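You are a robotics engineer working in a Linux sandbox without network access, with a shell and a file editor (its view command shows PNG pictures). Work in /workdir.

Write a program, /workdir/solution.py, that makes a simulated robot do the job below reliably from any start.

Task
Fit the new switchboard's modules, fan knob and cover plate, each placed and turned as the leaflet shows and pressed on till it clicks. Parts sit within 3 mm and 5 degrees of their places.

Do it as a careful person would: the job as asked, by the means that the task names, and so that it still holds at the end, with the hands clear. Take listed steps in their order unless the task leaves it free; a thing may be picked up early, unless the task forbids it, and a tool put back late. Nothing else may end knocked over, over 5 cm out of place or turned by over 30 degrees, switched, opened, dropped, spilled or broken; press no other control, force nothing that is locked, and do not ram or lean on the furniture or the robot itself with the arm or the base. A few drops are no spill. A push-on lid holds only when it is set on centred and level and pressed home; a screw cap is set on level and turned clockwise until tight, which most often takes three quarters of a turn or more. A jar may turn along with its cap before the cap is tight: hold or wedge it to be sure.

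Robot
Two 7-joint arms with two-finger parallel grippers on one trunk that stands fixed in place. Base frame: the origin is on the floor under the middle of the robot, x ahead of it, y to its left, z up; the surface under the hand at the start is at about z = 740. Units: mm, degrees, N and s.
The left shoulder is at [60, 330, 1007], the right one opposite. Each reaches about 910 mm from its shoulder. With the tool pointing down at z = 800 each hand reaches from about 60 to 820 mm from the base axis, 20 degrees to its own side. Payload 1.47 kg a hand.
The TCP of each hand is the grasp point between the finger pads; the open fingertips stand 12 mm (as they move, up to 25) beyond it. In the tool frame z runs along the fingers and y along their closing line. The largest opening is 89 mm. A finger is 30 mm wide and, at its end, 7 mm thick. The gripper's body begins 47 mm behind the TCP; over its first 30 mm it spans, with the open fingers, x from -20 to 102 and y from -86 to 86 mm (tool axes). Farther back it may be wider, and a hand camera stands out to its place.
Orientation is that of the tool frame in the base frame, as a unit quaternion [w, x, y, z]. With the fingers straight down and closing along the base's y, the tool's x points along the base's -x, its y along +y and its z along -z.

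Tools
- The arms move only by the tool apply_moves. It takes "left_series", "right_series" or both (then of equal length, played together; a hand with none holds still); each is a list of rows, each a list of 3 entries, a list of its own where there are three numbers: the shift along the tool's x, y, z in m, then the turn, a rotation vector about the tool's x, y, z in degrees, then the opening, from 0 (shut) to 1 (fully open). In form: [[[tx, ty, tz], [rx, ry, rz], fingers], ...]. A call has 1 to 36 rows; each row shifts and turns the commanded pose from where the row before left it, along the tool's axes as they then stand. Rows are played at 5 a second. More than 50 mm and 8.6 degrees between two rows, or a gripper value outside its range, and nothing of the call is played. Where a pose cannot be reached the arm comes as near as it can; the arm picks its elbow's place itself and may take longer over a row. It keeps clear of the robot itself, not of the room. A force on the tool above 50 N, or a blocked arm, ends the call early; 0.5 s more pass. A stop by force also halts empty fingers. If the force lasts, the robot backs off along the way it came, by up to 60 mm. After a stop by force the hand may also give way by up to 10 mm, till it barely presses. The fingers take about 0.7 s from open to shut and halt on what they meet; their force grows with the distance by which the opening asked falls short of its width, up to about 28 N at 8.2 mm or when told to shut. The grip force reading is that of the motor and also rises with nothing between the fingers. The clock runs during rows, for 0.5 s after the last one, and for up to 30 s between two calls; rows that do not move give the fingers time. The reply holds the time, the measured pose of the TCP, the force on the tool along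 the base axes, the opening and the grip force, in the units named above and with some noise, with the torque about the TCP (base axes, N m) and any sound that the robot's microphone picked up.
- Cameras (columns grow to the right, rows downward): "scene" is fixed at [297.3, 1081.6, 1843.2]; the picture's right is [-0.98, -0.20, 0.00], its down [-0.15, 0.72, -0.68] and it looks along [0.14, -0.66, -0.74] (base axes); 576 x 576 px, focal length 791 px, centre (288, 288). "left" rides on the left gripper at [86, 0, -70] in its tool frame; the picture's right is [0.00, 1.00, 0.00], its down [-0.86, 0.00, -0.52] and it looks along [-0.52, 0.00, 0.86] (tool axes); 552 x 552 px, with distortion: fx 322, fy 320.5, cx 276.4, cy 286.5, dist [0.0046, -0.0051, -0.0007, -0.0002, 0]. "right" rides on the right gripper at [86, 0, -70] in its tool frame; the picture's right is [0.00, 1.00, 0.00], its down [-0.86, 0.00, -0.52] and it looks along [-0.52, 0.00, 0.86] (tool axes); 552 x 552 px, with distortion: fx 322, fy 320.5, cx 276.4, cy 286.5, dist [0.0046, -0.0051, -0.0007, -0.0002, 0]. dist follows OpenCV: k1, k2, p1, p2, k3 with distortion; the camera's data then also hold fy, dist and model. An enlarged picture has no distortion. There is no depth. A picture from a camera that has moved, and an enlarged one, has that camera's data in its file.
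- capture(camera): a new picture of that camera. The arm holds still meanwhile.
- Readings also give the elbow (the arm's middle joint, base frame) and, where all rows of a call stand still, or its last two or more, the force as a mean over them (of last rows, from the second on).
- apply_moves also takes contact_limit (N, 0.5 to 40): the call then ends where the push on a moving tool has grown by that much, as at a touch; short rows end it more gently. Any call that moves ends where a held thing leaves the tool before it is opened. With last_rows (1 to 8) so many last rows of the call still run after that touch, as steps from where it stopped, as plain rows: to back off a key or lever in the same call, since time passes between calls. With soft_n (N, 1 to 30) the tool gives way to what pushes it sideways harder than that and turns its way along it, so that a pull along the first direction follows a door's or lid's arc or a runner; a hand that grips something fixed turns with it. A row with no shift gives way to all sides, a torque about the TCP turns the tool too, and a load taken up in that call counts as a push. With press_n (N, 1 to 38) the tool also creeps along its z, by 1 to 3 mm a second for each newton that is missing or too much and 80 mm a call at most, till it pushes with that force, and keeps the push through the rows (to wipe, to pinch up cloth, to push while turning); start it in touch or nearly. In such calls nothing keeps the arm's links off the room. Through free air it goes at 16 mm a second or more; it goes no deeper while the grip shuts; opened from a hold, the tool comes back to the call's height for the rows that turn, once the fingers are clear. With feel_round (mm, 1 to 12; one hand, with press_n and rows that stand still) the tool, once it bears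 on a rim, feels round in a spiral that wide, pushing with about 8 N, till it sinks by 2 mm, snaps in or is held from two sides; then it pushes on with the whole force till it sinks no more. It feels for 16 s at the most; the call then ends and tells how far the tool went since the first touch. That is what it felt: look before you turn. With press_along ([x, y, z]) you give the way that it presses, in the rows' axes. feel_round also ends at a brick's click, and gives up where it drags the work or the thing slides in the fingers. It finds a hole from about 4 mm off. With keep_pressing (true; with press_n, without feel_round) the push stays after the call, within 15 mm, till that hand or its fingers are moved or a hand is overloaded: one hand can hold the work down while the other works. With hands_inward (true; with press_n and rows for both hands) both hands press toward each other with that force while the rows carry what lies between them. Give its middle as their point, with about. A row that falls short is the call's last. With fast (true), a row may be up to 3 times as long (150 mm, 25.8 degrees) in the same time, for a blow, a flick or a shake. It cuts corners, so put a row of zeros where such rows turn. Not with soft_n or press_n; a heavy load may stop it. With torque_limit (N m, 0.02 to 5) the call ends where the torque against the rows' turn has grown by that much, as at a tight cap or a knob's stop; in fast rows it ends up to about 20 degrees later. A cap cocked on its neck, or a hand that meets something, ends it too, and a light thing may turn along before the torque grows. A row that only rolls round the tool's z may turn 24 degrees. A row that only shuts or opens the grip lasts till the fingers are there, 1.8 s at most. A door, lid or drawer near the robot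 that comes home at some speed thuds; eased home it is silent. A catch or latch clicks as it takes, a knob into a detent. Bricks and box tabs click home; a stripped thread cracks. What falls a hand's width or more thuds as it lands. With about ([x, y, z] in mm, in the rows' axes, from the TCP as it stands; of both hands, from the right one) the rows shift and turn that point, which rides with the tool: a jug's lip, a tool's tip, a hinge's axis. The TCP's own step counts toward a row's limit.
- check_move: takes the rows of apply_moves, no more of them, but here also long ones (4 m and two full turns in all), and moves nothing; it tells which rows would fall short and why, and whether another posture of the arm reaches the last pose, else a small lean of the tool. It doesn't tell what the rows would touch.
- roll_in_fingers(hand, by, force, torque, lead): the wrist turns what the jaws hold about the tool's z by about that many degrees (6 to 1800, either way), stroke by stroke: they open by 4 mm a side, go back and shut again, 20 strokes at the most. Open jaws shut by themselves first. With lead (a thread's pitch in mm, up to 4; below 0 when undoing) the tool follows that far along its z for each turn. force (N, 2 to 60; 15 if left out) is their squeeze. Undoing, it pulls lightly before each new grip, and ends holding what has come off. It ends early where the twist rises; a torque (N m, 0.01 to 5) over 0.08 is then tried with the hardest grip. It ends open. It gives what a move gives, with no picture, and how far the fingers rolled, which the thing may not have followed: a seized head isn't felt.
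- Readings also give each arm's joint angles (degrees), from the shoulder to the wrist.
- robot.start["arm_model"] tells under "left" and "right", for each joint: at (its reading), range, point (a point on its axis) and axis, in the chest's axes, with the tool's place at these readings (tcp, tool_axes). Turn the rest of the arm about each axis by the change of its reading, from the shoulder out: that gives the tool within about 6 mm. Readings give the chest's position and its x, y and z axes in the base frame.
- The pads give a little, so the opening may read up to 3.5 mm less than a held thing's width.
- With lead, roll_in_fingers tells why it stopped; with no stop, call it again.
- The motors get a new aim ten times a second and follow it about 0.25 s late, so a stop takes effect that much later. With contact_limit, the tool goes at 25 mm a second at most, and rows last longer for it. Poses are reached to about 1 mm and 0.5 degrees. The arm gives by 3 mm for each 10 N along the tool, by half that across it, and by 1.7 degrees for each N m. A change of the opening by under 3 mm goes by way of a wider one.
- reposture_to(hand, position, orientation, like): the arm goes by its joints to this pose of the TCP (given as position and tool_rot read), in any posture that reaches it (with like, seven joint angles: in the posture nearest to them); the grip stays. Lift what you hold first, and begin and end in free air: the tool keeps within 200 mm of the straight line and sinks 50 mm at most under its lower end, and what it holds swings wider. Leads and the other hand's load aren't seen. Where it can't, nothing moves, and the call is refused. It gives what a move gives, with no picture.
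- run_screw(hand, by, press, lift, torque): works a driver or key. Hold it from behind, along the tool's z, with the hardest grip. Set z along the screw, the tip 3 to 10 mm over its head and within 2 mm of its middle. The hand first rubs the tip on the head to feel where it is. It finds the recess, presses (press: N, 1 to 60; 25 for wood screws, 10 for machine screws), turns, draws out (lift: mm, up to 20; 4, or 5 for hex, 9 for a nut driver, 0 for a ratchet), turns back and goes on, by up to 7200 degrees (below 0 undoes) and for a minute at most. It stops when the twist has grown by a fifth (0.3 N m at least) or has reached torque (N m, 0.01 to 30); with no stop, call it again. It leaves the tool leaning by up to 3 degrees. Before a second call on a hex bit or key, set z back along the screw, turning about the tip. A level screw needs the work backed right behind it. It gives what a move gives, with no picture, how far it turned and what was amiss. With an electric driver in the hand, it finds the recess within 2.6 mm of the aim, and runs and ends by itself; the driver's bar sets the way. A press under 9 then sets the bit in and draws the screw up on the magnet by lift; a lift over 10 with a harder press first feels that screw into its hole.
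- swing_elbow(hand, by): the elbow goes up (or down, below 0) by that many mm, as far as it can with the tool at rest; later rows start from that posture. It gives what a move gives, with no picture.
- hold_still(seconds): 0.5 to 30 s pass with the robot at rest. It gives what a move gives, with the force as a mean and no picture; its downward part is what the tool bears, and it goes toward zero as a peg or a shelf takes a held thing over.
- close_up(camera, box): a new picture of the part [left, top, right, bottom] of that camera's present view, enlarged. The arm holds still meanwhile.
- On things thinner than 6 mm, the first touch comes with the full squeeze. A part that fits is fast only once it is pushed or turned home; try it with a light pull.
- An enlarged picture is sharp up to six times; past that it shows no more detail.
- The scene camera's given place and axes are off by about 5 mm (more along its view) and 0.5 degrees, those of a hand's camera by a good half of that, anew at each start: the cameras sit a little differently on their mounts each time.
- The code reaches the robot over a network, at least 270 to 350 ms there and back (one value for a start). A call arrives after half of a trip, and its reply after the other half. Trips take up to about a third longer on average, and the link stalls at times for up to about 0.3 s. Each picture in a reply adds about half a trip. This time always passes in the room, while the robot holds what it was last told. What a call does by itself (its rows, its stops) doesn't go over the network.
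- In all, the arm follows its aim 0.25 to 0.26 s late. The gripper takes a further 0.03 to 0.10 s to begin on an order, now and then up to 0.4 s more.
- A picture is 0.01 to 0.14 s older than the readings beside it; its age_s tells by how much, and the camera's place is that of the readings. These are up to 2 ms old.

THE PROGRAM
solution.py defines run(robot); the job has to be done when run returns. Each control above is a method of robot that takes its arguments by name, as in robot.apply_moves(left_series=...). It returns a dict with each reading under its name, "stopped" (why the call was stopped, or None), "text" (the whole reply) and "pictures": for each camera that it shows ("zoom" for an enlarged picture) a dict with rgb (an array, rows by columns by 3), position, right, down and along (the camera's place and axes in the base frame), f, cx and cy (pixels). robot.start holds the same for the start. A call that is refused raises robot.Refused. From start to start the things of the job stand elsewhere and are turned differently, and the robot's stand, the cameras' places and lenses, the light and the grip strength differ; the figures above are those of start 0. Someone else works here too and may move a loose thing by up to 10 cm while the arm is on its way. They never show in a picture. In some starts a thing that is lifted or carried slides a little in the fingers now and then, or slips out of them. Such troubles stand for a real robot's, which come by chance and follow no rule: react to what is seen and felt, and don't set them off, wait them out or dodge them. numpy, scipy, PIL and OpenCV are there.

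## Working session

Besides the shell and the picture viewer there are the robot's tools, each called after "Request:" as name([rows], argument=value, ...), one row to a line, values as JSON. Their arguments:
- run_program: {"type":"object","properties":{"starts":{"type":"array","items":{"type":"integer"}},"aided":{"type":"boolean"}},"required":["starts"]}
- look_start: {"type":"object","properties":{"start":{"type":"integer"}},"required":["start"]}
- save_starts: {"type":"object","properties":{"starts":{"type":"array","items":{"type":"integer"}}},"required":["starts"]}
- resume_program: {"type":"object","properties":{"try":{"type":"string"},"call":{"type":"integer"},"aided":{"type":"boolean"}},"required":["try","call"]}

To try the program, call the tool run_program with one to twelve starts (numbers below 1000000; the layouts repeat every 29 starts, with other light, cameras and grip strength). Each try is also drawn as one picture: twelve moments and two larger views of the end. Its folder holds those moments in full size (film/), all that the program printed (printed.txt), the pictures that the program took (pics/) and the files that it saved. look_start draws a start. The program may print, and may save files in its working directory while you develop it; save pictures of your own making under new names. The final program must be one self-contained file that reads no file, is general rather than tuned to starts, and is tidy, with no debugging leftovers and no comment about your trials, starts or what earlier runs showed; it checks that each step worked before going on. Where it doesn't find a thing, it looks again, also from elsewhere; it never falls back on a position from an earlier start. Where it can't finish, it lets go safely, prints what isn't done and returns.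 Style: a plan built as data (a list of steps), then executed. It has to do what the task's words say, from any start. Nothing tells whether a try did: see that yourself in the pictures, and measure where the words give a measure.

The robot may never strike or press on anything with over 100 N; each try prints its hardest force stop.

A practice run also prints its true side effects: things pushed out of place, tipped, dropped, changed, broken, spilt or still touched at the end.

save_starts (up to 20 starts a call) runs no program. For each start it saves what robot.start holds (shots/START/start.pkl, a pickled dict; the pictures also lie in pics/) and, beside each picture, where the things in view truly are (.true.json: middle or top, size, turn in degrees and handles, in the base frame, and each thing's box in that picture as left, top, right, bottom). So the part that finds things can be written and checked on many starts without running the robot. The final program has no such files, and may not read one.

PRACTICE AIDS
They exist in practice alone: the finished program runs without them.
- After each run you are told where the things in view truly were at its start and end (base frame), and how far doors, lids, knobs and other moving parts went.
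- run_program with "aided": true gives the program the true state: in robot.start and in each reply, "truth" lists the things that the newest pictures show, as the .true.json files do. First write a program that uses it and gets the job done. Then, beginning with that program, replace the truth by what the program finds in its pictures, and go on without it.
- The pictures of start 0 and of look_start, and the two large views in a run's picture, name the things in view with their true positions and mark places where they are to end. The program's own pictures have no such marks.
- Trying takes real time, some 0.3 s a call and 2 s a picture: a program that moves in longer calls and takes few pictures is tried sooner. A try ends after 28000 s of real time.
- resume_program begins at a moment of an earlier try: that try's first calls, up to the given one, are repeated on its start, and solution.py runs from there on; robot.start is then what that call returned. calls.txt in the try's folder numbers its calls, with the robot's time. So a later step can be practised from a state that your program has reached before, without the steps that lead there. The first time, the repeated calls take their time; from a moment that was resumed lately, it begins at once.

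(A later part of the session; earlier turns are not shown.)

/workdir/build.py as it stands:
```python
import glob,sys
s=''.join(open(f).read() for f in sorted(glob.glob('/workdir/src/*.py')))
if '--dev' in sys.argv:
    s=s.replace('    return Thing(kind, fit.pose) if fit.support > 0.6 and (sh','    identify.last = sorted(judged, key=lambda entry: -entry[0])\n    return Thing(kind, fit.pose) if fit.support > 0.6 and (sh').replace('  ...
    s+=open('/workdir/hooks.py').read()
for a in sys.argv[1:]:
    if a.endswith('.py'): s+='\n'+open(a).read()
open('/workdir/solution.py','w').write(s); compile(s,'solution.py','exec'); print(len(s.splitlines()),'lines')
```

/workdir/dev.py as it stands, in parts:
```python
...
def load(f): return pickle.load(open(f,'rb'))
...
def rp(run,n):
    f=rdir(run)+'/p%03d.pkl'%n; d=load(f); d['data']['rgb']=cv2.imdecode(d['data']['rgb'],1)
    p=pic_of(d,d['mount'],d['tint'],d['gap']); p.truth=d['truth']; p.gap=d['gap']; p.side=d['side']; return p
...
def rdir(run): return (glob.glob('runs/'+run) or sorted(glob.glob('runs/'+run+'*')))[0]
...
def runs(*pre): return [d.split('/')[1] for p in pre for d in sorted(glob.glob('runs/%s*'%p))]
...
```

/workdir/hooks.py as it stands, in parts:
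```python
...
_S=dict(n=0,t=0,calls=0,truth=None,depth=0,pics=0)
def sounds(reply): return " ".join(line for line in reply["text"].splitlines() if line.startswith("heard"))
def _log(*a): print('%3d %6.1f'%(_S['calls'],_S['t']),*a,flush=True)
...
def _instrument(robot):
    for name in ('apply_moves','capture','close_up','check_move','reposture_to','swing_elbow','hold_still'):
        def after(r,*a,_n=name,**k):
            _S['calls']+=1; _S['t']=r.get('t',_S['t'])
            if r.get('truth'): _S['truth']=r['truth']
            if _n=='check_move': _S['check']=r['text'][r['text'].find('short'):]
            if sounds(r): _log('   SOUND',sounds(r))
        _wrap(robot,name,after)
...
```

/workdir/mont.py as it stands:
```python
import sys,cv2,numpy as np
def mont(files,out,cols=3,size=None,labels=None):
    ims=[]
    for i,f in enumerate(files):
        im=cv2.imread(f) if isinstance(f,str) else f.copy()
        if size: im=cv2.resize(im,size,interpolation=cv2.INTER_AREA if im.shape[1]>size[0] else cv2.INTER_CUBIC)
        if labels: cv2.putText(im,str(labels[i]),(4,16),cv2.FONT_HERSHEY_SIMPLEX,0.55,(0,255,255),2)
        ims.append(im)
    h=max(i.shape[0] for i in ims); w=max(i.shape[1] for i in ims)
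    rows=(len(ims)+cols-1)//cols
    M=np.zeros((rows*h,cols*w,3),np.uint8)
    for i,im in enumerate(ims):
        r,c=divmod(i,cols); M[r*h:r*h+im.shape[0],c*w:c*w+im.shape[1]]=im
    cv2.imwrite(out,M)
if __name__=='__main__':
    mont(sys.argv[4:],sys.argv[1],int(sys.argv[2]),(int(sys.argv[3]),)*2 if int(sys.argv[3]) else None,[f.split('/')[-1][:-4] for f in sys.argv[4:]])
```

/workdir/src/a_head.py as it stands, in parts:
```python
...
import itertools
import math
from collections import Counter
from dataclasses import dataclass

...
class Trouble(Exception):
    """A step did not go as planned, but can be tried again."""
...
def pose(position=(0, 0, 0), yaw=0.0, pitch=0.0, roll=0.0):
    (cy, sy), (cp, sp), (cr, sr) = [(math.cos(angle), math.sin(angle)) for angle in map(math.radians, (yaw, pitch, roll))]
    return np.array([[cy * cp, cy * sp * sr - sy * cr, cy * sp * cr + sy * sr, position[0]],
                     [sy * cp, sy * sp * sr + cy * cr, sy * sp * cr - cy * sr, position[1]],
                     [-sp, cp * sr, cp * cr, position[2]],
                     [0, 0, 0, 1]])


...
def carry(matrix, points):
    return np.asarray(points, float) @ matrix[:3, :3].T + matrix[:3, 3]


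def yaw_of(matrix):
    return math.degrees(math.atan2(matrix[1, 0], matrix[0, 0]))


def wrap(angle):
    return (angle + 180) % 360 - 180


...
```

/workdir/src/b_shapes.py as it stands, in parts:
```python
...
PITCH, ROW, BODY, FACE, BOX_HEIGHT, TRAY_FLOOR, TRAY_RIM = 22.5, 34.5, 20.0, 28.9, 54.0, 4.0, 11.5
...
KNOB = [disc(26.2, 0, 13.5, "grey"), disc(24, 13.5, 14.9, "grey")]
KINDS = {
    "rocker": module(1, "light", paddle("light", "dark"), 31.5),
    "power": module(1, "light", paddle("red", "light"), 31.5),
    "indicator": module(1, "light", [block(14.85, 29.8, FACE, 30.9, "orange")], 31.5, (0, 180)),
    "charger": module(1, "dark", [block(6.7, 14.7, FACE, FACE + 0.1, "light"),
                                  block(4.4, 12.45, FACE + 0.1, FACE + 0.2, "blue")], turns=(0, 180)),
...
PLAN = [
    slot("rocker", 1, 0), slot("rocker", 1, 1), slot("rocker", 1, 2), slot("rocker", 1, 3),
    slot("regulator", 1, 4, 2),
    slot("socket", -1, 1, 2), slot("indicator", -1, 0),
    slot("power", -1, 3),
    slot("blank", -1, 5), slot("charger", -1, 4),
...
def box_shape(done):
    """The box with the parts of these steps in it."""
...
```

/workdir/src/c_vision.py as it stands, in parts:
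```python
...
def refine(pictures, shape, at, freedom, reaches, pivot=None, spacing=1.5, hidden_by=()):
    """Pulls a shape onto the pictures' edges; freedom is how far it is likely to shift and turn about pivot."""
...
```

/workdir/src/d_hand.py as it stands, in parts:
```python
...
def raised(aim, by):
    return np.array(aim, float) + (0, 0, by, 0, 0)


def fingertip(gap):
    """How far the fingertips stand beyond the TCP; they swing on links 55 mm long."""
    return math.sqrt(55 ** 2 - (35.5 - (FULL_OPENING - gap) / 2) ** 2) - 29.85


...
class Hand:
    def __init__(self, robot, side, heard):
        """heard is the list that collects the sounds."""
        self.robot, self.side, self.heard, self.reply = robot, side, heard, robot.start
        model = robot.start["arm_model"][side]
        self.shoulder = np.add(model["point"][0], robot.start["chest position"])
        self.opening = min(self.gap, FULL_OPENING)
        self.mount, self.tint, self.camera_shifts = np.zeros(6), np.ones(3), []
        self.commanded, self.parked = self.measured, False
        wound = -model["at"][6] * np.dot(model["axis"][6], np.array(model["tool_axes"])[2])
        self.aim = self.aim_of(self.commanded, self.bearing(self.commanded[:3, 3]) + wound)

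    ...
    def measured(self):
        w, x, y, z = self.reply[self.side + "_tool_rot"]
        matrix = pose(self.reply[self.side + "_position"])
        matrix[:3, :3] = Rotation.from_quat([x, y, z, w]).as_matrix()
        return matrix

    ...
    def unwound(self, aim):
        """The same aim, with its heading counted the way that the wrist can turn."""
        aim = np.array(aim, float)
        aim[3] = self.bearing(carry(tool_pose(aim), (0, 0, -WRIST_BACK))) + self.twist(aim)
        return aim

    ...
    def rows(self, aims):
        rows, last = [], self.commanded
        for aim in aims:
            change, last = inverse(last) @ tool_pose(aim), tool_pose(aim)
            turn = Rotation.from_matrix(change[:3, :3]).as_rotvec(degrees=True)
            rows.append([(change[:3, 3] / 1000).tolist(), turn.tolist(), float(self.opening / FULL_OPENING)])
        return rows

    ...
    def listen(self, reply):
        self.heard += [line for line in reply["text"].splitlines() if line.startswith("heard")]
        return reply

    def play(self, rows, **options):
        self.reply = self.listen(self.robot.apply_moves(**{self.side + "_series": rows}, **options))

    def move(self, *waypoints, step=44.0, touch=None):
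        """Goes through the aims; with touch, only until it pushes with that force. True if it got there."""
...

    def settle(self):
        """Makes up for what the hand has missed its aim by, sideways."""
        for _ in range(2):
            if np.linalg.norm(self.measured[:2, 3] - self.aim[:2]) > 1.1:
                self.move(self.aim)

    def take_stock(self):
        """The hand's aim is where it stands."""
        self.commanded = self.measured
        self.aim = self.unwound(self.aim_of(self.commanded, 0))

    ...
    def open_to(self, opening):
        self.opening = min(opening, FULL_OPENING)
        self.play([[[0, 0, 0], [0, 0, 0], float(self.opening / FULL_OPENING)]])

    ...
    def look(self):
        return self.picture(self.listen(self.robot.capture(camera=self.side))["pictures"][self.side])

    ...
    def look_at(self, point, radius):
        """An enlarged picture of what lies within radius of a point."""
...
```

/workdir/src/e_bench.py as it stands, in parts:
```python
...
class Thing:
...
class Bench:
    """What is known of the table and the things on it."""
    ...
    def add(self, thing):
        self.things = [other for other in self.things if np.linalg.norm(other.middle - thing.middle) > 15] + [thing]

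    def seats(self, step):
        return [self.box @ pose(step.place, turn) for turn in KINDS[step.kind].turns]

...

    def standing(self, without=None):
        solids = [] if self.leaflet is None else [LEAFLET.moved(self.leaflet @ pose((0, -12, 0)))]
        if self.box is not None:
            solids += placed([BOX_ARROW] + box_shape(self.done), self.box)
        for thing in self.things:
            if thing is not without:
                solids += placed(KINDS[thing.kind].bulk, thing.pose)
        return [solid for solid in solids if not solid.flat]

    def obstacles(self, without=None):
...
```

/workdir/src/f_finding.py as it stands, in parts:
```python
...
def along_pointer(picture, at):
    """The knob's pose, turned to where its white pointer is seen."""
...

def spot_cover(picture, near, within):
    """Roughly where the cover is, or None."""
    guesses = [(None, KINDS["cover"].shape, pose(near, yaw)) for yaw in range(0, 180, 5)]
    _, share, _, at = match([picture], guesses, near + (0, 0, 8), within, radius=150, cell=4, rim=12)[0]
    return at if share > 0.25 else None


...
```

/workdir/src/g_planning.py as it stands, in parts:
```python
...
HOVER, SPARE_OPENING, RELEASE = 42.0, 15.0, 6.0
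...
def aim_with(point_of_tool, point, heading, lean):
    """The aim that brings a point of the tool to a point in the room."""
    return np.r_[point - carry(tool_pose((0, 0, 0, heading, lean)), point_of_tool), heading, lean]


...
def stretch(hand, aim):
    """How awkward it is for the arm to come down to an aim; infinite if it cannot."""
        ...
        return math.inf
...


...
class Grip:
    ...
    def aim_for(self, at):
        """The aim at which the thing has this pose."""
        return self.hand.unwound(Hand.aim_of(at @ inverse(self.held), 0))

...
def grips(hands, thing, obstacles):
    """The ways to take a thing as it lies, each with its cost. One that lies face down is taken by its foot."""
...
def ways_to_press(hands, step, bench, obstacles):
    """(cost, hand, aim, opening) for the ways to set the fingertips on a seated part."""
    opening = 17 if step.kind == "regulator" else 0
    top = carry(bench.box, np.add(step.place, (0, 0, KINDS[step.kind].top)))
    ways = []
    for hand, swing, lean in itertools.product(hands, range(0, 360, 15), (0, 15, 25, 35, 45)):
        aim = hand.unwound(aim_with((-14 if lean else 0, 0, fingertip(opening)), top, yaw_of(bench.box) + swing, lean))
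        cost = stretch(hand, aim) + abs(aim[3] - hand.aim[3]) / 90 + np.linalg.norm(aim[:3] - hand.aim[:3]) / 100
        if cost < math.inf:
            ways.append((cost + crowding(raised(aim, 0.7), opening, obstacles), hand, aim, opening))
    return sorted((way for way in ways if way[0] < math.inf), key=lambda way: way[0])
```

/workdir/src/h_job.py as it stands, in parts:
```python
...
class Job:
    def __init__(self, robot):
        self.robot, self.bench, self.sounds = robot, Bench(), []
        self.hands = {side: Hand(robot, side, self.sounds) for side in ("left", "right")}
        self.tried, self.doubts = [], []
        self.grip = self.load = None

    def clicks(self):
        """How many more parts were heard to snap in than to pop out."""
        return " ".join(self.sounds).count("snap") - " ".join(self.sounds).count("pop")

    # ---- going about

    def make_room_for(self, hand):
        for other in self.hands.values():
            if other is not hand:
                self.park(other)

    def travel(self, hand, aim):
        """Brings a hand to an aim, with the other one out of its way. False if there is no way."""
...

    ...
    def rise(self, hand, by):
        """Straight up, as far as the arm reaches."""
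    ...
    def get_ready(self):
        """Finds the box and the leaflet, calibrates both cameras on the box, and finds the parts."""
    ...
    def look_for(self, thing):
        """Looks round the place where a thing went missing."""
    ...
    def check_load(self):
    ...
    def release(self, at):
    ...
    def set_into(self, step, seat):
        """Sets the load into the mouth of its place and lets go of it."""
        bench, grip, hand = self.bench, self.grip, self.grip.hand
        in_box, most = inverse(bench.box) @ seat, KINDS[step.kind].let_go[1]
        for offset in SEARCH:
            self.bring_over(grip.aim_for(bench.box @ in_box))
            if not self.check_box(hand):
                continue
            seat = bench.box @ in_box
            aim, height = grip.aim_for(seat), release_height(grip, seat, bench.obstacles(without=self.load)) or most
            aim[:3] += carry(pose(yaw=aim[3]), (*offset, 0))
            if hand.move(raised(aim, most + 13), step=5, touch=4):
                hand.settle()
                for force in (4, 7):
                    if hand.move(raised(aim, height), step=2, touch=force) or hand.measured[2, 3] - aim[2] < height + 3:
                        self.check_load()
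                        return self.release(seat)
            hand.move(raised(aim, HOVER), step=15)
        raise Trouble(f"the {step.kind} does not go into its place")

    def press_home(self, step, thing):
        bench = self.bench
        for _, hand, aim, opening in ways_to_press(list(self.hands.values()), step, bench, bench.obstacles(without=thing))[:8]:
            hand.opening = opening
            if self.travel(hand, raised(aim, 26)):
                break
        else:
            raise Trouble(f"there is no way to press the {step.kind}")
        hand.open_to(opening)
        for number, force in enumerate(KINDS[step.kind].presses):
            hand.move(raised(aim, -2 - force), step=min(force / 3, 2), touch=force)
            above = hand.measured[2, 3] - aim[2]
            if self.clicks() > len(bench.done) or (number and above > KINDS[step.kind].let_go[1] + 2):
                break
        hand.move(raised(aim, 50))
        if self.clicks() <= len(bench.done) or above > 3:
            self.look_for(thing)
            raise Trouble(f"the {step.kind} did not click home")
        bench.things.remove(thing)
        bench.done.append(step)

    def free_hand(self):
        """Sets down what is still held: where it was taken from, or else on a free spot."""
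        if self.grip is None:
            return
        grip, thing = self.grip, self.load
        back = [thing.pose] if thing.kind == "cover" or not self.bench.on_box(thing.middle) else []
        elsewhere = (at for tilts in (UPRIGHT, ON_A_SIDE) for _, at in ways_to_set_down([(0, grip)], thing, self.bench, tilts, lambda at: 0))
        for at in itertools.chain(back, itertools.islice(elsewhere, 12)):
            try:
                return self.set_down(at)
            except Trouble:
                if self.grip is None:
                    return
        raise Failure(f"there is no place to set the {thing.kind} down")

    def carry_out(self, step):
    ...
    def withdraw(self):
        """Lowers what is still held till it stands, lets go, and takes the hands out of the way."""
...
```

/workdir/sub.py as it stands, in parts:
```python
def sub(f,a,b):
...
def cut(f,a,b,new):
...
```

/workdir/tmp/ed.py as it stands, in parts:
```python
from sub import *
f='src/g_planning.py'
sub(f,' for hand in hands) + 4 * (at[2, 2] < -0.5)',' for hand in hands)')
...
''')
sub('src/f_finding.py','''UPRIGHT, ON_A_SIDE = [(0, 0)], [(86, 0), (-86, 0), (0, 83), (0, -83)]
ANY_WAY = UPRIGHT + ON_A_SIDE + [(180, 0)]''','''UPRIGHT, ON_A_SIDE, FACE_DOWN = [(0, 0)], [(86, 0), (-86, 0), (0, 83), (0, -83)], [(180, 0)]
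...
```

```bash
cd /workdir; cat > tmp/x5.py <<'E'
import random
def show(h,*names):
    h.look(); _log('   TRUTH',[(t['name'][:5],t['centre'],t['yaw'],t['tilt']) for t in _S['truth'] if any(n in t['name'] for n in names) and t['centre'][2]>765])
def force(h):
    h.reply=h.listen(h.robot.hold_still(seconds=0.5)); return np.array(h.reply[h.side+'_contact_force'])
def run(robot):
    _instrument(robot)
    try: exp(robot)
    except Exception: traceback.print_exc(file=__import__('sys').stdout)
    print(('.'*99+'\n')*26)
def exp(robot):
    job=Job(robot); job.get_ready(); b=job.bench; rnd=random.Random(int(b.box[0,3]*1000))
    for k in (5,0): job.carry_out(PLAN[k])
    def press(step,dx,dy,along,forces,tag):
        """along: box-yaw offset of heading"""
        top=carry(b.box,np.add(step.place,(dx,dy,KINDS[step.kind].top)))
        ways=[(stretch(h,a),i,h,a) for i,h in enumerate(job.hands.values()) for s in (0,180) for a in [h.unwound(aim_with((0,0,fingertip(0)),top,yaw_of(b.box)+along+s,0))]]
        c,_,hand,aim=min(ways,key=lambda w:w[:2])
        if c==math.inf: _log('NOWAY'); return ''
        hand.opening=0
        if not job.travel(hand,raised(aim,22)): _log('NOTRAVEL'); return ''
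        hand.open_to(0); hand.move(raised(aim,6),step=3,touch=3); hand.settle(); out=''
        for f in forces:
            n=len(job.sounds); hand.move(raised(aim,-2-f),step=min(f/3,2),touch=f)
            s=' '.join(job.sounds[n:]); _log('PRESS',tag,step.kind,dx,dy,'F',f,'above %.1f'%(hand.measured[2,3]-aim[2]),s,hand.reply['stopped'])
            out+=s
            if s: break
        hand.move(raised(aim,30)); show(hand,step.kind[:5],'grid'); return out
    F=(3,5,7,10,14,18,24)
    for k,dx,dy,along in ((5,0,0,0),(5,-27,0,90),(5,0,27,0),(5,32,26,0),(0,0,27,0),(0,-15,0,90),(0,-22,-26,0),(5,-27,0,90)):
        s=press(PLAN[k],dx,dy,along,F,'edge')
        if 'pop' in s:
            s=press(PLAN[k],0,0,0,F,'centre')
            if 'snap' not in s:
                _log('NO RESNAP')
                t=Thing(PLAN[k].kind,b.seats(PLAN[k])[0]@pose((0,0,8))); b.done.remove(PLAN[k])
                opts=sorted(grips(list(job.hands.values()),t,b.obstacles()),key=lambda o:o[0]); b.done.append(PLAN[k])
                g=opts[0][1]; hand=g.hand; aim=g.aim_for(t.pose); hand.opening=g.width+12
                job.travel(hand,raised(aim,30)); hand.open_to(hand.opening); hand.move(raised(aim,-2),step=3,touch=4); hand.open_to(0); _log('GRIP',hand.gap,g.width)
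                hand.move(raised(aim,8),step=2); _log('LIFT',force(hand),hand.gap); show(hand,PLAN[k].kind[:5]); hand.open_to(g.width+8); job.rise(hand,25)
                s=press(PLAN[k],0,0,0,F,'after lift')
    job.withdraw()
E
python3 build.py --dev tmp/x5.py
```

```text
1757 lines
```

Request:
run_program(starts=[1,9,13], aided=true)

```text
start 1: the program ran to its end; ended at 386 s after 207 calls; force stops 0; side effects: none; picture: runs/025_start1/film.png
truly, at the start (base frame, mm): grid box middle [696.0, 124.0, 767.0], turned -91.0 degrees; rocker module middle [856.0, -196.0, 756.0], turned -111.0 degrees; rocker module middle [772.0, -122.0, 760.0], turned 98.0 degrees; rocker module middle [676.0, -408.0, 756.0], turned -113.0 degrees; rocker module middle [534.0, 124.0, 756.0], turned 86.0 degrees; regulator module middle [820.0, -389.0, 760.0], turned 107.0 degrees; indicator module middle [593.0, -165.0, 760.0], turned 81.0 degrees; socket module middle [743.0, -240.0, 759.0], turned -120.0 degrees; power module middle [683.0, -109.0, 760.0], turned 179.0 degrees; charger module middle [498.0, -160.0, 755.0], turned 1.0 degrees; blank module middle [495.0, 12.0, 755.0], turned -76.0 degrees; fan knob middle [473.0, -71.0, 747.0], turned 121.0 degrees; cover plate middle [611.0, 429.0, 756.0], turned 33.0 degrees; module tray middle [665.0, -190.0, 745.0], turned -90.0 degrees
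truly, at the end (base frame, mm): grid box middle [696.0, 124.0, 767.0], turned -91.0 degrees; rocker module middle [856.0, -196.0, 756.0], turned -111.0 degrees; rocker module middle [772.0, -122.0, 760.0], turned 98.0 degrees; rocker module middle [676.0, -408.0, 756.0], turned -113.0 degrees; rocker module middle [732.0, 180.0, 790.0], turned -91.0 degrees; regulator module middle [820.0, -389.0, 760.0], turned 107.0 degrees; indicator module middle [593.0, -165.0, 760.0], turned 81.0 degrees; socket module middle [662.0, 147.0, 789.0], turned -91.0 degrees; power module middle [683.0, -109.0, 760.0], turned 179.0 degrees; charger module middle [498.0, -160.0, 755.0], turned 1.0 degrees; blank module middle [495.0, 12.0, 755.0], turned -76.0 degrees; fan knob middle [473.0, -71.0, 747.0], turned 121.0 degrees; cover plate middle [611.0, 429.0, 756.0], turned 33.0 degrees; cover tray middle [651.0, 449.0, 746.0], turned -82.0 degrees
..................................................................................................
...................................................................................................
...................................................................................................
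...................................................................................................
...................................................................................................
...................................................................................................
...................................................................................................
...................................................................................................
...................................................................................................
...................................................................................................
...................................................................................................
...................................................................................................
...................................................................................................
...................................................................................................
...................................................................................................
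...................................................................................................
...................................................................................................
...................................................................................................
...................................................................................................
...................................................................................................
...................................................................................................
...................................................................................................
...................................................................................................
...................................................................................................
...................................................................................................

start 9: the program ran to its end; ended at 409 s after 223 calls; force stops 0; side effects: none; picture: runs/025_start9/film.png
truly, at the start (base frame, mm): grid box middle [615.0, -42.0, 767.0], turned -91.0 degrees; rocker module middle [539.0, -422.0, 760.0], turned 120.0 degrees; rocker module middle [622.0, -313.0, 760.0], turned 50.0 degrees; rocker module middle [651.0, -556.0, 756.0], turned 30.0 degrees; rocker module middle [745.0, -528.0, 756.0], turned -174.0 degrees; regulator module middle [812.0, -325.0, 760.0], turned -73.0 degrees; indicator module middle [548.0, -507.0, 756.0], turned -143.0 degrees; socket module middle [543.0, -304.0, 759.0], turned -71.0 degrees; power module middle [445.0, -213.0, 756.0], turned -61.0 degrees; charger module middle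 [437.0, -110.0, 755.0], turned -46.0 degrees; blank module middle [705.0, -395.0, 759.0], turned -174.0 degrees; fan knob middle [430.0, -313.0, 747.0], turned 154.0 degrees; cover plate middle [544.0, 313.0, 756.0], turned -4.0 degrees; module tray middle [615.0, -340.0, 745.0], turned -90.0 degrees
truly, at the end (base frame, mm): grid box middle [606.0, -40.0, 767.0], turned -90.0 degrees; rocker module middle [640.0, 16.0, 790.0], turned -91.0 degrees; rocker module middle [622.0, -313.0, 760.0], turned 50.0 degrees; rocker module middle [651.0, -556.0, 756.0], turned 30.0 degrees; rocker module middle [745.0, -528.0, 756.0], turned -174.0 degrees; regulator module middle [812.0, -325.0, 760.0], turned -73.0 degrees; indicator module middle [548.0, -507.0, 756.0], turned -143.0 degrees; socket module middle [571.0, -18.0, 789.0], turned -90.0 degrees; power module middle [445.0, -213.0, 756.0], turned -61.0 degrees; charger module middle [437.0, -110.0, 755.0], turned -46.0 degrees; blank module middle [705.0, -395.0, 759.0], turned -174.0 degrees; fan knob middle [430.0, -313.0, 747.0], turned 154.0 degrees; cover plate middle [544.0, 313.0, 756.0], turned -4.0 degrees; module tray middle [615.0, -340.0, 745.0], turned -90.0 degrees; cover tray middle [618.0, 278.0, 746.0], turned -98.0 degrees
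..................................................................................................
...................................................................................................
...................................................................................................
...................................................................................................
...................................................................................................
...................................................................................................
...................................................................................................
...................................................................................................
...................................................................................................
...................................................................................................
...................................................................................................
...................................................................................................
...................................................................................................
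...................................................................................................
...................................................................................................
...................................................................................................
...................................................................................................
...................................................................................................
...................................................................................................
...................................................................................................
...................................................................................................
...................................................................................................
...................................................................................................
...................................................................................................
...................................................................................................

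start 13: the program ran to its end; ended at 338 s after 178 calls; force stops 1, the hardest at 54 N; side effects: none; picture: runs/025_start13/film.png
truly, at the start (base frame, mm): grid box middle [693.0, 14.0, 767.0], turned -88.0 degrees; rocker module middle [509.0, -124.0, 756.0], turned -117.0 degrees; rocker module middle [612.0, -479.0, 756.0], turned 19.0 degrees; rocker module middle [482.0, -285.0, 756.0], turned 53.0 degrees; rocker module middle [724.0, -379.0, 760.0], turned 35.0 degrees; regulator module middle [688.0, -210.0, 764.0], turned -82.0 degrees; indicator module middle [835.0, -341.0, 756.0], turned 112.0 degrees; socket module middle [595.0, -318.0, 759.0], turned 154.0 degrees; power module middle [528.0, -28.0, 756.0], turned 20.0 degrees; charger module middle [733.0, -317.0, 759.0], turned 0.0 degrees; blank module middle [500.0, -438.0, 755.0], turned -146.0 degrees; fan knob middle [842.0, -255.0, 747.0], turned 45.0 degrees; cover plate middle [597.0, 355.0, 756.0], turned -173.0 degrees; module tray middle [665.0, -290.0, 745.0], turned -90.0 degrees; cover tray middle [625.0, 328.0, 746.0], turned -91.0 degrees
truly, at the end (base frame, mm): grid box middle [693.0, 13.0, 767.0], turned -88.0 degrees; rocker module middle [726.0, 71.0, 790.0], turned -88.0 degrees; rocker module middle [612.0, -479.0, 756.0], turned 19.0 degrees; rocker module middle [482.0, -285.0, 756.0], turned 53.0 degrees; rocker module middle [724.0, -379.0, 760.0], turned 36.0 degrees; regulator module middle [688.0, -210.0, 764.0], turned -82.0 degrees; indicator module middle [835.0, -341.0, 756.0], turned 112.0 degrees; socket module middle [658.0, 35.0, 789.0], turned -88.0 degrees; power module middle [528.0, -28.0, 756.0], turned 20.0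 degrees; charger module middle [733.0, -317.0, 759.0], turned 0.0 degrees; blank module middle [500.0, -438.0, 755.0], turned -146.0 degrees; fan knob middle [842.0, -255.0, 747.0], turned 45.0 degrees; cover plate middle [597.0, 355.0, 756.0], turned -173.0 degrees; cover tray middle [625.0, 328.0, 746.0], turned -91.0 degrees; module tray middle [665.0, -290.0, 745.0], turned -90.0 degrees
..................................................................................................
...................................................................................................
...................................................................................................
...................................................................................................
...................................................................................................
...................................................................................................
...................................................................................................
...................................................................................................
...................................................................................................
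...................................................................................................
...................................................................................................
...................................................................................................
...................................................................................................
...................................................................................................
...................................................................................................
...................................................................................................
...................................................................................................
...................................................................................................
...................................................................................................
...................................................................................................
...................................................................................................
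...................................................................................................
...................................................................................................
...................................................................................................
...................................................................................................
```

```bash
cd /workdir; for s in 1 9 13; do echo == $s; grep -E "PRESS|TRUTH|NO|GRIP|LIFT|Trace|Error" runs/025_start$s/printed.txt | sed -e 's/  */ /g' | awk '/PRESS/{last=$0; if ($0 ~ /heard/) {print; last=""}; next} {if (last!="") print last; last=""; print}' | cut -c1-170; done
```

```text
== 1
117 232.9 PRESS edge socket 0 0 F 24 above 1.5 stopped in row 8 (left hand): the force on the tool changed by as much as was asked; the commanded pose now lies on the row
119 234.7 TRUTH [('grid ', [696.0, 124.0, 767.0], -91.0, 0), ('socke', [662.0, 147.0, 789.0], -91.0, 0)]
130 257.4 PRESS edge socket -27 0 F 24 above 1.2 stopped in row 9 (left hand): the force on the tool changed by as much as was asked; the commanded pose now lies on the r
132 258.6 TRUTH [('grid ', [696.0, 124.0, 767.0], -91.0, 0), ('socke', [662.0, 147.0, 789.0], -91.0, 0)]
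140 274.6 PRESS edge socket 0 27 F 10 above -0.3 heard: pop stopped in row 7 (left hand): the force on the tool changed by as much as was asked; the commanded pose now li
142 275.8 TRUTH [('grid ', [696.0, 124.0, 767.0], -91.0, 0), ('socke', [661.0, 147.0, 789.0], -91.0, 0)]
147 283.3 PRESS centre socket 0 0 F 3 above 1.4 heard: snap stopped in row 8 (left hand): the force on the tool changed by as much as was asked; the commanded pose now li
149 284.3 TRUTH [('grid ', [696.0, 124.0, 767.0], -91.0, 0), ('socke', [662.0, 147.0, 789.0], -91.0, 0)]
157 297.7 PRESS edge socket 32 26 F 10 above 0.4 heard: pop stopped in row 7 (left hand): the force on the tool changed by as much as was asked; the commanded pose now li
159 299.5 TRUTH [('grid ', [696.0, 124.0, 767.0], -91.0, 0), ('socke', [661.0, 147.0, 789.0], -91.0, 0)]
164 308.5 PRESS centre socket 0 0 F 3 above 1.4 heard: snap stopped in row 8 (left hand): the force on the tool changed by as much as was asked; the commanded pose now li
166 309.6 TRUTH [('grid ', [696.0, 124.0, 767.0], -91.0, 0), ('socke', [662.0, 147.0, 789.0], -91.0, 0)]
166 309.6 NOWAY
177 333.5 PRESS edge rocker -15 0 F 24 above -2.0 stopped in row 11 (left hand): the force on the tool changed by as much as was asked; the commanded pose now lies on the
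179 334.9 TRUTH [('grid ', [696.0, 124.0, 767.0], -91.0, 0), ('rocke', [731.0, 180.0, 790.0], -91.0, 0)]
190 357.0 PRESS edge rocker -22 -26 F 24 above -2.6 stopped in row 8 (left hand): the force on the tool changed by as much as was asked; the commanded pose now lies on th
192 358.1 TRUTH [('grid ', [696.0, 124.0, 767.0], -91.0, 0), ('rocke', [732.0, 180.0, 790.0], -91.0, 0)]
203 380.1 PRESS edge socket -27 0 F 24 above 1.4 stopped in row 9 (left hand): the force on the tool changed by as much as was asked; the commanded pose now lies on the r
205 381.3 TRUTH [('grid ', [696.0, 124.0, 767.0], -91.0, 0), ('socke', [662.0, 147.0, 789.0], -91.0, 0)]
== 9
116 228.0 PRESS edge socket 0 0 F 24 above 1.3 stopped in row 9 (left hand): the force on the tool changed by as much as was asked; the commanded pose now lies on the row
118 229.0 TRUTH [('grid ', [615.0, -42.0, 767.0], -91.0, 0), ('socke', [580.0, -19.0, 789.0], -91.0, 0)]
129 251.0 PRESS edge socket -27 0 F 24 above -1.4 stopped in row 8 (left hand): the force on the tool changed by as much as was asked; the commanded pose now lies on the 
131 252.2 TRUTH [('grid ', [615.0, -42.0, 767.0], -91.0, 0), ('socke', [580.0, -19.0, 789.0], -91.0, 0)]
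139 268.4 PRESS edge socket 0 27 F 10 above -2.4 heard: pop stopped in row 6 (left hand): the force on the tool changed by as much as was asked; the commanded pose now li
141 269.4 TRUTH [('grid ', [615.0, -42.0, 767.0], -91.0, 0), ('socke', [580.0, -19.0, 790.0], -91.0, 0)]
148 279.2 PRESS centre socket 0 0 F 3 above 1.3 heard: snap stopped in row 8 (left hand): the force on the tool changed by as much as was asked; the commanded pose now li
150 280.4 TRUTH [('grid ', [615.0, -42.0, 767.0], -91.0, 0), ('socke', [580.0, -19.0, 789.0], -91.0, 0)]
160 299.4 PRESS edge socket 32 26 F 18 above -8.6 heard: pop None
162 301.2 TRUTH [('grid ', [610.0, -41.0, 767.0], -91.0, 0), ('socke', [576.0, -18.0, 790.0], -91.0, 0)]
167 309.3 PRESS centre socket 0 0 F 3 above 1.9 heard: snap stopped in row 7 (left hand): the force on the tool changed by as much as was asked; the commanded pose now li
169 310.5 TRUTH [('grid ', [610.0, -41.0, 767.0], -91.0, 0), ('socke', [575.0, -18.0, 789.0], -91.0, 0)]
180 329.3 PRESS edge rocker 0 27 F 24 above -10.1 None
182 330.5 TRUTH [('grid ', [606.0, -40.0, 767.0], -90.0, 0), ('rocke', [639.0, 16.0, 790.0], -90.0, 1)]
193 354.2 PRESS edge rocker -15 0 F 24 above -2.0 stopped in row 9 (left hand): the force on the tool changed by as much as was asked; the commanded pose now lies on the 
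195 356.0 TRUTH [('grid ', [606.0, -40.0, 767.0], -90.0, 0), ('rocke', [640.0, 16.0, 790.0], -91.0, 0)]
206 379.9 PRESS edge rocker -22 -26 F 24 above 0.3 stopped in row 10 (left hand): the force on the tool changed by as much as was asked; the commanded pose now lies on th
208 380.9 TRUTH [('grid ', [606.0, -40.0, 767.0], -90.0, 0), ('rocke', [640.0, 16.0, 790.0], -91.0, 0)]
219 402.6 PRESS edge socket -27 0 F 24 above 1.0 stopped in row 8 (left hand): the force on the tool changed by as much as was asked; the commanded pose now lies on the r
221 403.8 TRUTH [('grid ', [606.0, -40.0, 767.0], -90.0, 0), ('socke', [571.0, -18.0, 789.0], -90.0, 0)]
== 13
112 223.6 PRESS edge socket 0 0 F 24 above 1.1 stopped in row 9 (left hand): the force on the tool changed by as much as was asked; the commanded pose now lies on the row
114 225.4 TRUTH [('grid ', [693.0, 14.0, 767.0], -88.0, 0), ('socke', [657.0, 35.0, 789.0], -88.0, 0)]
125 249.2 PRESS edge socket -27 0 F 24 above -6.7 stopped in row 9 (left hand): the force on the tool changed by as much as was asked; the commanded pose now lies on the 
127 251.0 TRUTH [('grid ', [693.0, 14.0, 767.0], -88.0, 0), ('socke', [657.0, 35.0, 789.0], -88.0, 0)]
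139 275.8 PRESS edge socket 0 27 F 24 above -7.0 stopped in row 10 (left hand): the force on the tool changed by as much as was asked; the commanded pose now lies on the 
141 277.6 TRUTH [('grid ', [693.0, 14.0, 767.0], -88.0, 0), ('socke', [658.0, 35.0, 790.0], -88.0, 0)]
146 286.9 PRESS edge socket 32 26 F 3 above 0.8 heard: snap stopped in row 8 (left hand): the force on the tool changed by as much as was asked; the commanded pose now li
148 288.0 TRUTH [('grid ', [693.0, 14.0, 767.0], -88.0, 0), ('socke', [657.0, 35.0, 789.0], -88.0, 0)]
148 288.0 NOWAY
148 288.0 NOWAY
159 308.0 PRESS edge rocker -22 -26 F 24 above -3.3 stopped in row 9 (left hand): the force on the tool changed by as much as was asked; the commanded pose now lies on th
161 309.2 TRUTH [('grid ', [693.0, 14.0, 767.0], -88.0, 0), ('rocke', [726.0, 71.0, 790.0], -88.0, 0)]
174 330.9 PRESS edge socket -27 0 F 24 above -6.9 stopped in row 6 (left hand): the force on the tool passed its limit at 54 N (the readings are from after the stop); the
176 332.8 TRUTH [('grid ', [693.0, 13.0, 767.0], -88.0, 0), ('socke', [658.0, 35.0, 789.0], -88.0, 0)]
```

```bash
cd /workdir; ./lg 025_start13 125 148 190 | grep -v PRESS; grep -h SOUND runs/02[45]*/printed.txt | sed -e 's/.*SOUND//' | sort | uniq -c; grep -h -B1 -A1 "SOUND heard: snap" runs/024*/printed.txt | grep move | grep -v "gap 0\.\|gap 1[67]" | head
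```

```text
125 249.2 move l stop to [656.2 62.3 800.9 2.2 0. ] off [0.4 1.5 19.3 0.2 -0.2] F [-3.4 2.7 2.6] gap 0.0 
127 251.0 TRUTH [('grid ', [693.0, 14.0, 767.0], -88.0, 0), ('socke', [657.0, 35.0, 789.0], -88.0, 0)]
130 257.6 grip 0 gap 0.0 
131 259.6 move l ok to [684.2 36.4 832.9 -87.8 0. ] off [1. -0.7 -0.3 0. 0.2] F [-0.7 -0.8 -1. ] gap 0.0 
132 260.7 settled [0.6 0.6 0.7]
133 263.4 move l stop to [684.2 36.4 821.9 -87.8 0. ] off [0.8 -0.1 5. 0. -0.2] F [0.9 0.7 0.3] gap 0.0 
134 265.2 move l stop to [684.2 36.4 819.9 -87.8 0. ] off [0.4 -0.2 7.1 -0. 0.1] F [0.9 0.2 1. ] gap 0.0 
135 267.1 move l stop to [684.2 36.4 817.9 -87.8 0. ] off [1.2 -0.1 8.2 0. -0.1] F [1.7 -0.6 2.1] gap 0.0 
136 269.1 move l stop to [684.2 36.4 814.9 -87.8 0. ] off [1.5 -0.2 10.7 0.2 0. ] F [2.7 0.1 0.1] gap 0.0 
137 271.5 move l ok to [684.2 36.4 810.9 -87.8 0. ] off [1.9 0.1 9. -0.1 0.3] F [2.9 1.7 10.5] gap 0.0 
138 272.9 move l SHORT to [684.2 36.4 806.9 -87.8 0. ] off [1.8 0.1 13. -0.1 0.4] F [0.9 2.9 19.2] gap 0.0 
139 275.8 move l stop to [684.2 36.4 800.9 -87.8 0. ] off [2.1 0.4 19. -0.1 0.2] F [-1.2 1.2 3.4] gap 0.0 
140 277.6 SOUND heard: pop
141 277.6 TRUTH [('grid ', [693.0, 14.0, 767.0], -88.0, 0), ('socke', [658.0, 35.0, 790.0], -88.0, 0)]
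144 282.2 grip 0 gap 0.0 
145 284.3 move l ok to [684.5 4.4 832.9 -87.8 0. ] off [-0.6 -0.3 -1.2 -0.1 0. ] F [-0.1 -0.9 1.1] gap 0.0 
145 284.3 settled [-0.6 -0.3 -1.2]
146 286.9 SOUND heard: snap
146 286.9 move l stop to [684.5 4.4 821.9 -87.8 0. ] off [0. -0.5 5.8 -0.1 -0.2] F [0.5 -0.1 0.6] gap 0.0 heard: snap 
148 288.0 TRUTH [('grid ', [693.0, 14.0, 767.0], -88.0, 0), ('socke', [657.0, 35.0, 789.0], -88.0, 0)]
148 288.0 NOWAY
148 288.0 NOWAY
      7  heard: pop
    133  heard: snap
```

```bash
cd /workdir; grep -n "STEP 11" runs/024_start205/printed.txt; ./lg 024_start205 445 520 200
```

```text
249:373  689.6 STEP 11 cover
```

```bash
cd /workdir; ./lg 024_start205 373 425 200 | head -70; ./lg 024_start204 0 9999 200 | sed -n '/STEP 11/,$p'
```

```text
373 689.6 STEP 11 cover
374 689.6 plan cover [626. 371.2 750.8] y12.4 t0.6 left w23 pick [626. 371. 775. 12. -0.] place [683. 54. 818. -89. 0.] seat d8 [15. 52. 23. 58. -29. 61. 41.]
377 694.1 cover p58 [625.1 370.2 750.9] y12.4 t0.4 | err [-0.9 0.3 -1.1] y-179.6 tilt0
378 698.6 move l ok to [625.1 370.2 774.9 12.4 0. ] off [-0.2 -1.7 0.1 0.2 -0. ] F [0.7 0.9 0.5] gap 37.9 
379 700.0 grip 0 gap 23.3 
383 705.9 box p59 [683.5 55. 793.9] y-88.6 t0.2 sup0.86 | err [0.4 1.1 -0.1] y0.4 tilt0
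383 705.9 inhand | err [0.4 1. -1.2] y-179.9 tilt1
384 708.6 move l ok to [683.3 55.2 847.2 -88.6 0.1] off [-0.2 -0.5 0.3 -0.1 0.3] F [0.8 -0.7 0.2] gap 23.3 
384 708.6 settled [-0.2 -0.5 0.3]
385 711.0 move l ok to [683.3 55.2 832.2 -88.6 0.1] off [-0.6 -1.7 0.3 -0.1 -0.1] F [-0.9 -0.7 -0.1] gap 23.3 
386 712.4 grip 29 gap 29.5 
387 713.5 press cover
390 716.6 grip 0 gap 0.0 
391 720.5 move l stop to [683.5 55. 817.4 -88.6 0. ] off [0.3 0.3 15.6 -0.1 0. ] F [-0.5 0.3 -0.1] gap 0.0 
392 722.6 move l stop to [683.5 55. 812.4 -88.6 0. ] off [0.4 -0.5 20.5 0.1 -0.2] F [0.4 -0.7 0.2] gap 0.0 
393 724.6 move l stop to [683.5 55. 809.4 -88.6 0. ] off [0. -0.9 23.4 0.2 -0.4] F [-0.4 -0.8 0.5] gap 0.0 
394 727.1 move l stop to [683.5 55. 806.4 -88.6 0. ] off [0.4 -1.2 26.8 -0.1 0.2] F [-0.5 -0.6 0.6] gap 0.0 
395 728.9 LOOK FOR cover [683.5 55. 800.9]
398 732.8 box p60 [683.4 54.4 794.1] y-89.0 t0.0 sup0.32 | err [0.4 0.4 0.1] y0.0 tilt0
Trying again: the box is not where it was.
413 751.2 cover p65 None 
414 751.2 cover p66 [684.1 52.3 798.6] y91.7 t3.2 | err [0.1 0.1 -1.4] y-0.3 tilt3
Trying again: there is no way to carry the cover.
416 760.0 wound left [-36. -37. 7. 145. 14. 60. -36.]
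417 762.3 unwound left [-7. -39. -16. 145. -5. 58. -19.]
Trying again: there is no way to carry the cover.
Trying again: there is no way to carry the cover.
Trying again: there is no way to carry the cover.
Trying again: there is no way to carry the cover.
Trying again: there is no way to carry the cover.
Trying again: there is no way to carry the cover.
Trying again: there is no way to carry the cover.
Trying again: there is no way to carry the cover.
Trying again: there is no way to carry the cover.
Trying again: there is no way to carry the cover.
Trying again: there is no way to carry the cover.
Trying again: there is no way to carry the cover.
Trying again: there is no way to carry the cover.
Trying again: there is no way to carry the cover.
Trying again: there is no way to carry the cover.
Stopped: the cover could not be fitted.
Not fitted: cover.
real 1335 s, cpu 113 s, 66 pictures
378 751.8 STEP 11 cover
379 751.8 plan cover [609.6 429.1 750.9] y33.4 t0.4 left w23 pick [610. 429. 775. 33. 0.] place [695. 124. 819. -90. -0.] seat d8 [33. 47. -17. 66. 4. 56. 36.]
382 756.6 cover p59 [609.8 429.1 751.9] y33.3 t0.1 | err [-1.2 0.1 -0.1] y0.3 tilt0
383 761.2 move l ok to [609.9 429. 776. 33.3 -0.2] off [-0.3 0.5 0.1 -0.1 -0.1] F [0.1 -0.6 -0.4] gap 38.0 
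384 762.4 grip 0 gap 23.4 
388 769.2 box p60 [695.6 124.6 794.4] y-90.5 t0.2 sup0.86 | err [-0.4 0.7 0.4] y0.5 tilt0
388 769.2 inhand | err [0.2 1.4 0. ] y-0.5 tilt0
389 771.8 move l ok to [695.5 124.3 847.7 -90.5 -0.2] off [-0.2 0.1 -0.3 0.1 0.1] F [-0.2 -0.7 -0.8] gap 23.4 
389 771.8 settled [-0.2 0.1 -0.3]
390 774.2 move l ok to [695.5 124.3 832.7 -90.5 -0.2] off [-0.1 0.4 -0.6 0.1 0.1] F [0. 0. -1.5] gap 23.4 
391 775.4 grip 29 gap 29.8 
392 776.6 press cover
395 779.8 grip 0 gap 0.0 
396 784.0 SOUND heard: snap
396 784.0 move l stop to [695.6 124.6 817.9 -90.5 0. ] off [0.5 -0. 8.9 0.1 -0.1] F [0.4 0.6 0. ] gap 0.0 heard: snap 
All parts are fitted.
real 1301 s, cpu 100 s, 60 pictures
```

```bash
cd /workdir; cat > tmp/k1.py <<'E'
from dev import *
import re,os
for run in runs('021','022','024'):
    d=rdir(run); L=open(d+'/printed.txt').read()
    if 'STEP 10' not in L: continue
    seg=L[L.index('STEP 10'):]; seg=seg[:seg.index('STEP 11')] if 'STEP 11' in seg else seg
    m=re.findall(r'plan knob.*?(left|right) w\d+ pick \[(.*?)\] place \[(.*?)\] seat d(\d+)',seg)
    if not m: continue
    m=m[-1]; ih=re.findall(r'inhand.*y(\S+) tilt(\d+)',seg); bx=re.findall(r'box p.*\| err.* y(\S+)',seg); idn=re.findall(r'identify.* knob w.*\| err.* y(\S+)',seg)
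    ns=sorted(int(f[-7:-4]) for f in glob.glob(d+'/p*.pkl')); T=load(d+'/p%03d.pkl'%ns[-1])['truth']
    k=[t for t in T if 'knob' in t['name']]; b=[t for t in T if 'grid' in t['name']]
    pr=re.findall(r'move \w \w+ to \[(.*?)\] off \[(.*?)\]',seg[seg.index('press knob'):]) if 'press knob' in seg else []
    print(run,m[0],'lean',m[2].split()[-1],'d',m[3],'ident',idn[-1:],'inhand',ih[-1:],'box',bx[-1:],'END',k and b and wrap(k[0]['yaw']-b[0]['yaw']),'presses',len(pr),pr and pr[0][0].split()[-1])
E
./py tmp/k1.py; ./lg 024_start223 0 9999 200 | sed -n '/STEP 10/,/STEP 11/p'
```

```text
021_start31 right lean 12. d 4 ident ['0.0'] inhand [('0.3', '1')] box ['0.3'] END -1.0 presses 0 []
021_start42 right lean 12. d 4 ident ['0.1'] inhand [('-1.1', '3')] box ['0.2'] END 0.0 presses 0 []
021_start44 right lean 24. d 4 ident ['0.0'] inhand [('0.4', '0')] box ['-0.3'] END -2.0 presses 0 []
021_start53 right lean 12. d 4 ident ['0.2'] inhand [('-1.0', '0')] box ['-0.3'] END 1.0 presses 0 []
024_start204 left lean 12. d 4 ident ['0.3'] inhand [('-0.9', '0')] box ['0.5'] END 2.0 presses 1 15.
024_start205 left lean 12. d 4 ident ['0.5'] inhand [('0.4', '0')] box ['0.4'] END -1.0 presses 1 15.
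024_start208 right lean 12. d 4 ident ['-0.5'] inhand [('-0.2', '1')] box ['0.3'] END 0.0 presses 1 15.
024_start212 right lean 0. d 8 ident ['0.7'] inhand [('0.1', '0')] box ['0.2'] END 0.0 presses 1 0.
024_start214 right lean 24. d 4 ident ['0.8'] inhand [('0.2', '0')] box ['0.2'] END 1.0 presses 1 25.
024_start216 right lean 12. d 4 ident ['-0.1'] inhand [('-0.1', '0')] box ['0.0'] END -2.0 presses 1 15.
024_start218 right lean 24. d 4 ident ['0.2'] inhand [('0.2', '0')] box ['-0.3'] END 0.0 presses 1 25.
024_start223 left lean 0. d 8 ident ['0.1'] inhand [('-0.8', '0')] box ['0.3'] END 4.0 presses 1 0.
024_start224 right lean 12. d 4 ident ['0.7'] inhand [('14.4', '4')] box ['-0.3'] END -13.0 presses 1 15.
332 662.4 STEP 10 knob
335 668.3 plan knob [518.4 -17.2 740.2] y7.2 t0.0 left w26 pick [518. -17. 768. -53. 0.] place [728. 151. 832. -62. 0.] seat d8 [11. -43. -29. 144. -18. 61. -7.]
338 673.4 identify p54 [518. -17. 740.] knob [519.1 -17.6 740.3] y7.1 t0.0 knob w242 sh0.84 sup0.82 | err [0.1 -0.6 0.8] y0.1 tilt0
339 679.5 move l ok to [519.1 -17.6 768.3 -52.9 0. ] off [-0.2 -2. 0.1 -0. 0.1] F [0.7 0. 0.4] gap 41.6 
340 680.9 grip 0 gap 25.8 
344 688.6 box p55 [683.1 117.5 795. ] y-1.7 t0.2 sup0.89 | err [0.1 -0.6 1. ] y0.3 tilt0
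344 688.6 inhand | err [1. -0.6 0.3] y-0.8 tilt0
345 691.6 move l ok to [730.1 148.8 853.1 -61.7 0. ] off [0.4 -0.6 -0.1 -0.1 0.1] F [0.6 -0.6 -0.9] gap 25.8 
345 691.6 settled [0.4 -0.6 -0.1]
346 694.1 move l ok to [730.1 148.8 837.1 -61.7 0. ] off [0.7 0.2 2.7 -0.1 0.3] F [-0.2 -0.1 1.9] gap 25.8 
347 695.3 grip 32 gap 32.3 
348 696.4 press knob
351 699.7 grip 0 gap 0.2 
352 706.5 SOUND heard: snap
352 706.5 move l stop to [729.1 150.6 838.3 -61.7 0. ] off [-0.7 0.8 4.8 -0.1 0.1] F [1.3 0.6 1.3] gap 0.2 heard: snap 
353 707.9 STEP 11 cover
```

```bash
cd /workdir; cp -r src tmp/src_024; cat sub.py; cat > tmp/ed1.py <<'E'
from sub import *
d='src/d_hand.py'; h='src/h_job.py'; e='src/e_bench.py'; g='src/g_planning.py'; f='src/f_finding.py'
sub(d,'"""heard is the list that collects the sounds."""','"""heard counts the sounds."""')
sub(d,'''        self.heard += [line for line in reply["text"].splitlines() if line.startswith("heard")]
''','''        self.heard.update(re.findall("snap|pop", " ".join(re.findall("^heard.*", reply["text"], re.MULTILINE))))
''')
sub('src/a_head.py','import math\n','import math\nimport re\n')
sub(d,'''    def settle(self):''','''    def feel_round(self, width, force):
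        """Bears down on what the fingertips touch, and rubs it round till it sinks."""
        down = self.commanded[:3, :3].T @ (0, 0, -1)
        self.play(self.rows([self.aim] * 3), press_n=force, press_along=down.tolist(), feel_round=width)
        self.take_stock()

    def settle(self):''')
sub(h,'robot, Bench(), []','robot, Bench(), Counter()')
cut(h,'    def clicks(self):','    # ---- going about','')
sub(e,'''    def standing(self, without=None):
''','''    def standing(self, without=None):
        """What stands on the table, without one loose thing or fitted part."""
''')
sub(e,'box_shape(self.done), self.box)','box_shape([step for step in self.done if step is not without]), self.box)')
sub(g,'''    opening = 17 if step.kind == "regulator" else 0
''','''    opening = 0 if step.kind != "regulator" else 31 if step in bench.done else 17   # astride its knob or its shaft
''')
cut(h,'    def press_home(self','    def free_hand','''    def point_knob(self, grip, thing, seat):
        """Turns the knob on its shaft till it points the right way."""
        hand = grip.hand
        for _ in range(4):
            seen = knob_on_shaft(hand.look_at(thing.middle, 45), seat)
            if seen is None:
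                return self.look_for(thing)
            askew = wrap(yaw_of(seen) - yaw_of(seat))
            if abs(askew) < 2:
                return None
            aim = grip.aim_for(pose(seen[:3, 3], yaw_of(seat)))
            start = grip.aim_for(pose(seen[:3, 3], yaw_of(seat) + np.clip(askew, -25, 25)))
            hand.opening = grip.width + SPARE_OPENING
            if hand.move(raised(start, 25)) and hand.move(start, step=4, touch=4):
                hand.settle()
                hand.open_to(grip.width - 3)
                hand.move(aim)
                hand.open_to(grip.width + RELEASE)
            self.rise(hand, 30)
        raise Trouble("the knob does not point the right way")

    def press(self, step, thing, forces):
        """Presses a step's part with these forces till it clicks. Returns how far above its seat it then is."""
        bench, snaps = self.bench, self.sounds["snap"]
        for _, hand, aim, opening in ways_to_press(list(self.hands.values()), step, bench, bench.obstacles(without=thing))[:8]:
            hand.opening = opening
            if self.travel(hand, raised(aim, 26)):
                break
        else:
            raise Trouble(f"there is no way to press the {step.kind}")
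        hand.open_to(opening)
        for number, force in enumerate(forces):
            hand.move(raised(aim, -2 - force), step=min(force / 3, 2), touch=force)
            if step.kind == "cover" and self.sounds["snap"] == snaps and hand.measured[2, 3] - aim[2] > 2.5:
                hand.feel_round(4, force)
            above = hand.measured[2, 3] - aim[2]
            if self.sounds["snap"] > snaps or (number and above > KINDS[step.kind].let_go[1] + 2):
                break
        hand.move(raised(hand.aim, 50))
        return above

    def secure(self, near):
        """If a fitted part was heard to pop out, presses the likely ones till it clicks again: wide ones, close by."""
        for step in sorted(self.bench.done, key=lambda step: math.dist(step.place, near.place) - 2 * KINDS[step.kind].widths[1 - (step.kind != "cover")]):
            if self.sounds["pop"] > 0:
                snaps = self.sounds["snap"]
                with contextlib.suppress(Trouble):
                    self.press(step, step, KINDS[step.kind].presses[:2])
                self.sounds["pop"] -= self.sounds["snap"] - snaps
                self.sounds["snap"] = snaps
        if self.sounds.pop("pop", 0) > 0:
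            print(f"Something popped near the {near.kind}, and no part clicked in again.")

    def press_home(self, step, thing):
        self.secure(step)
        if self.press(step, thing, KINDS[step.kind].presses) > 3 or not self.sounds["snap"]:
            self.look_for(thing)
            raise Trouble(f"the {step.kind} did not click home")
        self.bench.things.remove(thing)
        self.bench.done.append(step)
        self.secure(step)
        del self.sounds["snap"]

''')
sub(h,'''                for force in (4, 7):
                    if hand.move(raised(aim, height), step=2, touch=force) or hand.measured[2, 3] - aim[2] < height + 3:
                        self.check_load()
                        return self.release(seat)
''','''                for force in (4, 7):
                    if hand.move(raised(aim, height), step=2, touch=force) or hand.measured[2, 3] - aim[2] < height + 3:
                        self.check_load()
                        return self.release(seat)
                    if hand.measured[2, 3] - aim[2] > BODY + 5:   # it stands on a neighbour
                        break
''')
sub(f,'''def spot_cover(''','''def knob_on_shaft(picture, seat):
    """The pose of the knob that was just set on its shaft, or None."""
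    fits = [refine([picture], KNOB, seat @ pose((0, 0, height)), (0.7, 0.7, 3, 1, 1, 0.1), (2, 1.2, 0.7)) for height in (0, 4, 8)]
    fit = max(fits, key=lambda fit: fit.support)
    return along_pointer(picture, fit.pose) if fit.support > 0.5 else None


def spot_cover(''')
E
./py tmp/ed1.py; sed -n 1,200p hooks.py | grep -n "sounds\|clicks"
```

```text
def sub(f,a,b):
    f='/workdir/'+f; s=open(f).read(); assert s.count(a)==1,(f,a,s.count(a)); open(f,'w').write(s.replace(a,b))
def cut(f,a,b,new):
    f='/workdir/'+f; s=open(f).read(); assert s.count(a)==1,(f,a,s.count(a)); i=s.index(a); j=s.index(b,i) if b else len(s); open(f,'w').write(s[:i]+new+s[j:])
7:def sounds(reply): return " ".join(line for line in reply["text"].splitlines() if line.startswith("heard"))
56:        _log('   move',h.side[0],'ok' if r else 'SHORT' if not h.reply['stopped'] else 'stop','to',np.array(w[-1]),'off',h.aim_of(h.measured,w[-1][3])-w[-1],'F',np.array(h.reply[h.side+'_contact_force']),'gap',h.gap,sounds(h.reply),
59:_wrap(Hand,'open_to',lambda r,h,o:_log('   grip',round(o),'gap',h.gap,sounds(h.reply)))
69:            if sounds(r): _log('   SOUND',sounds(r))
```

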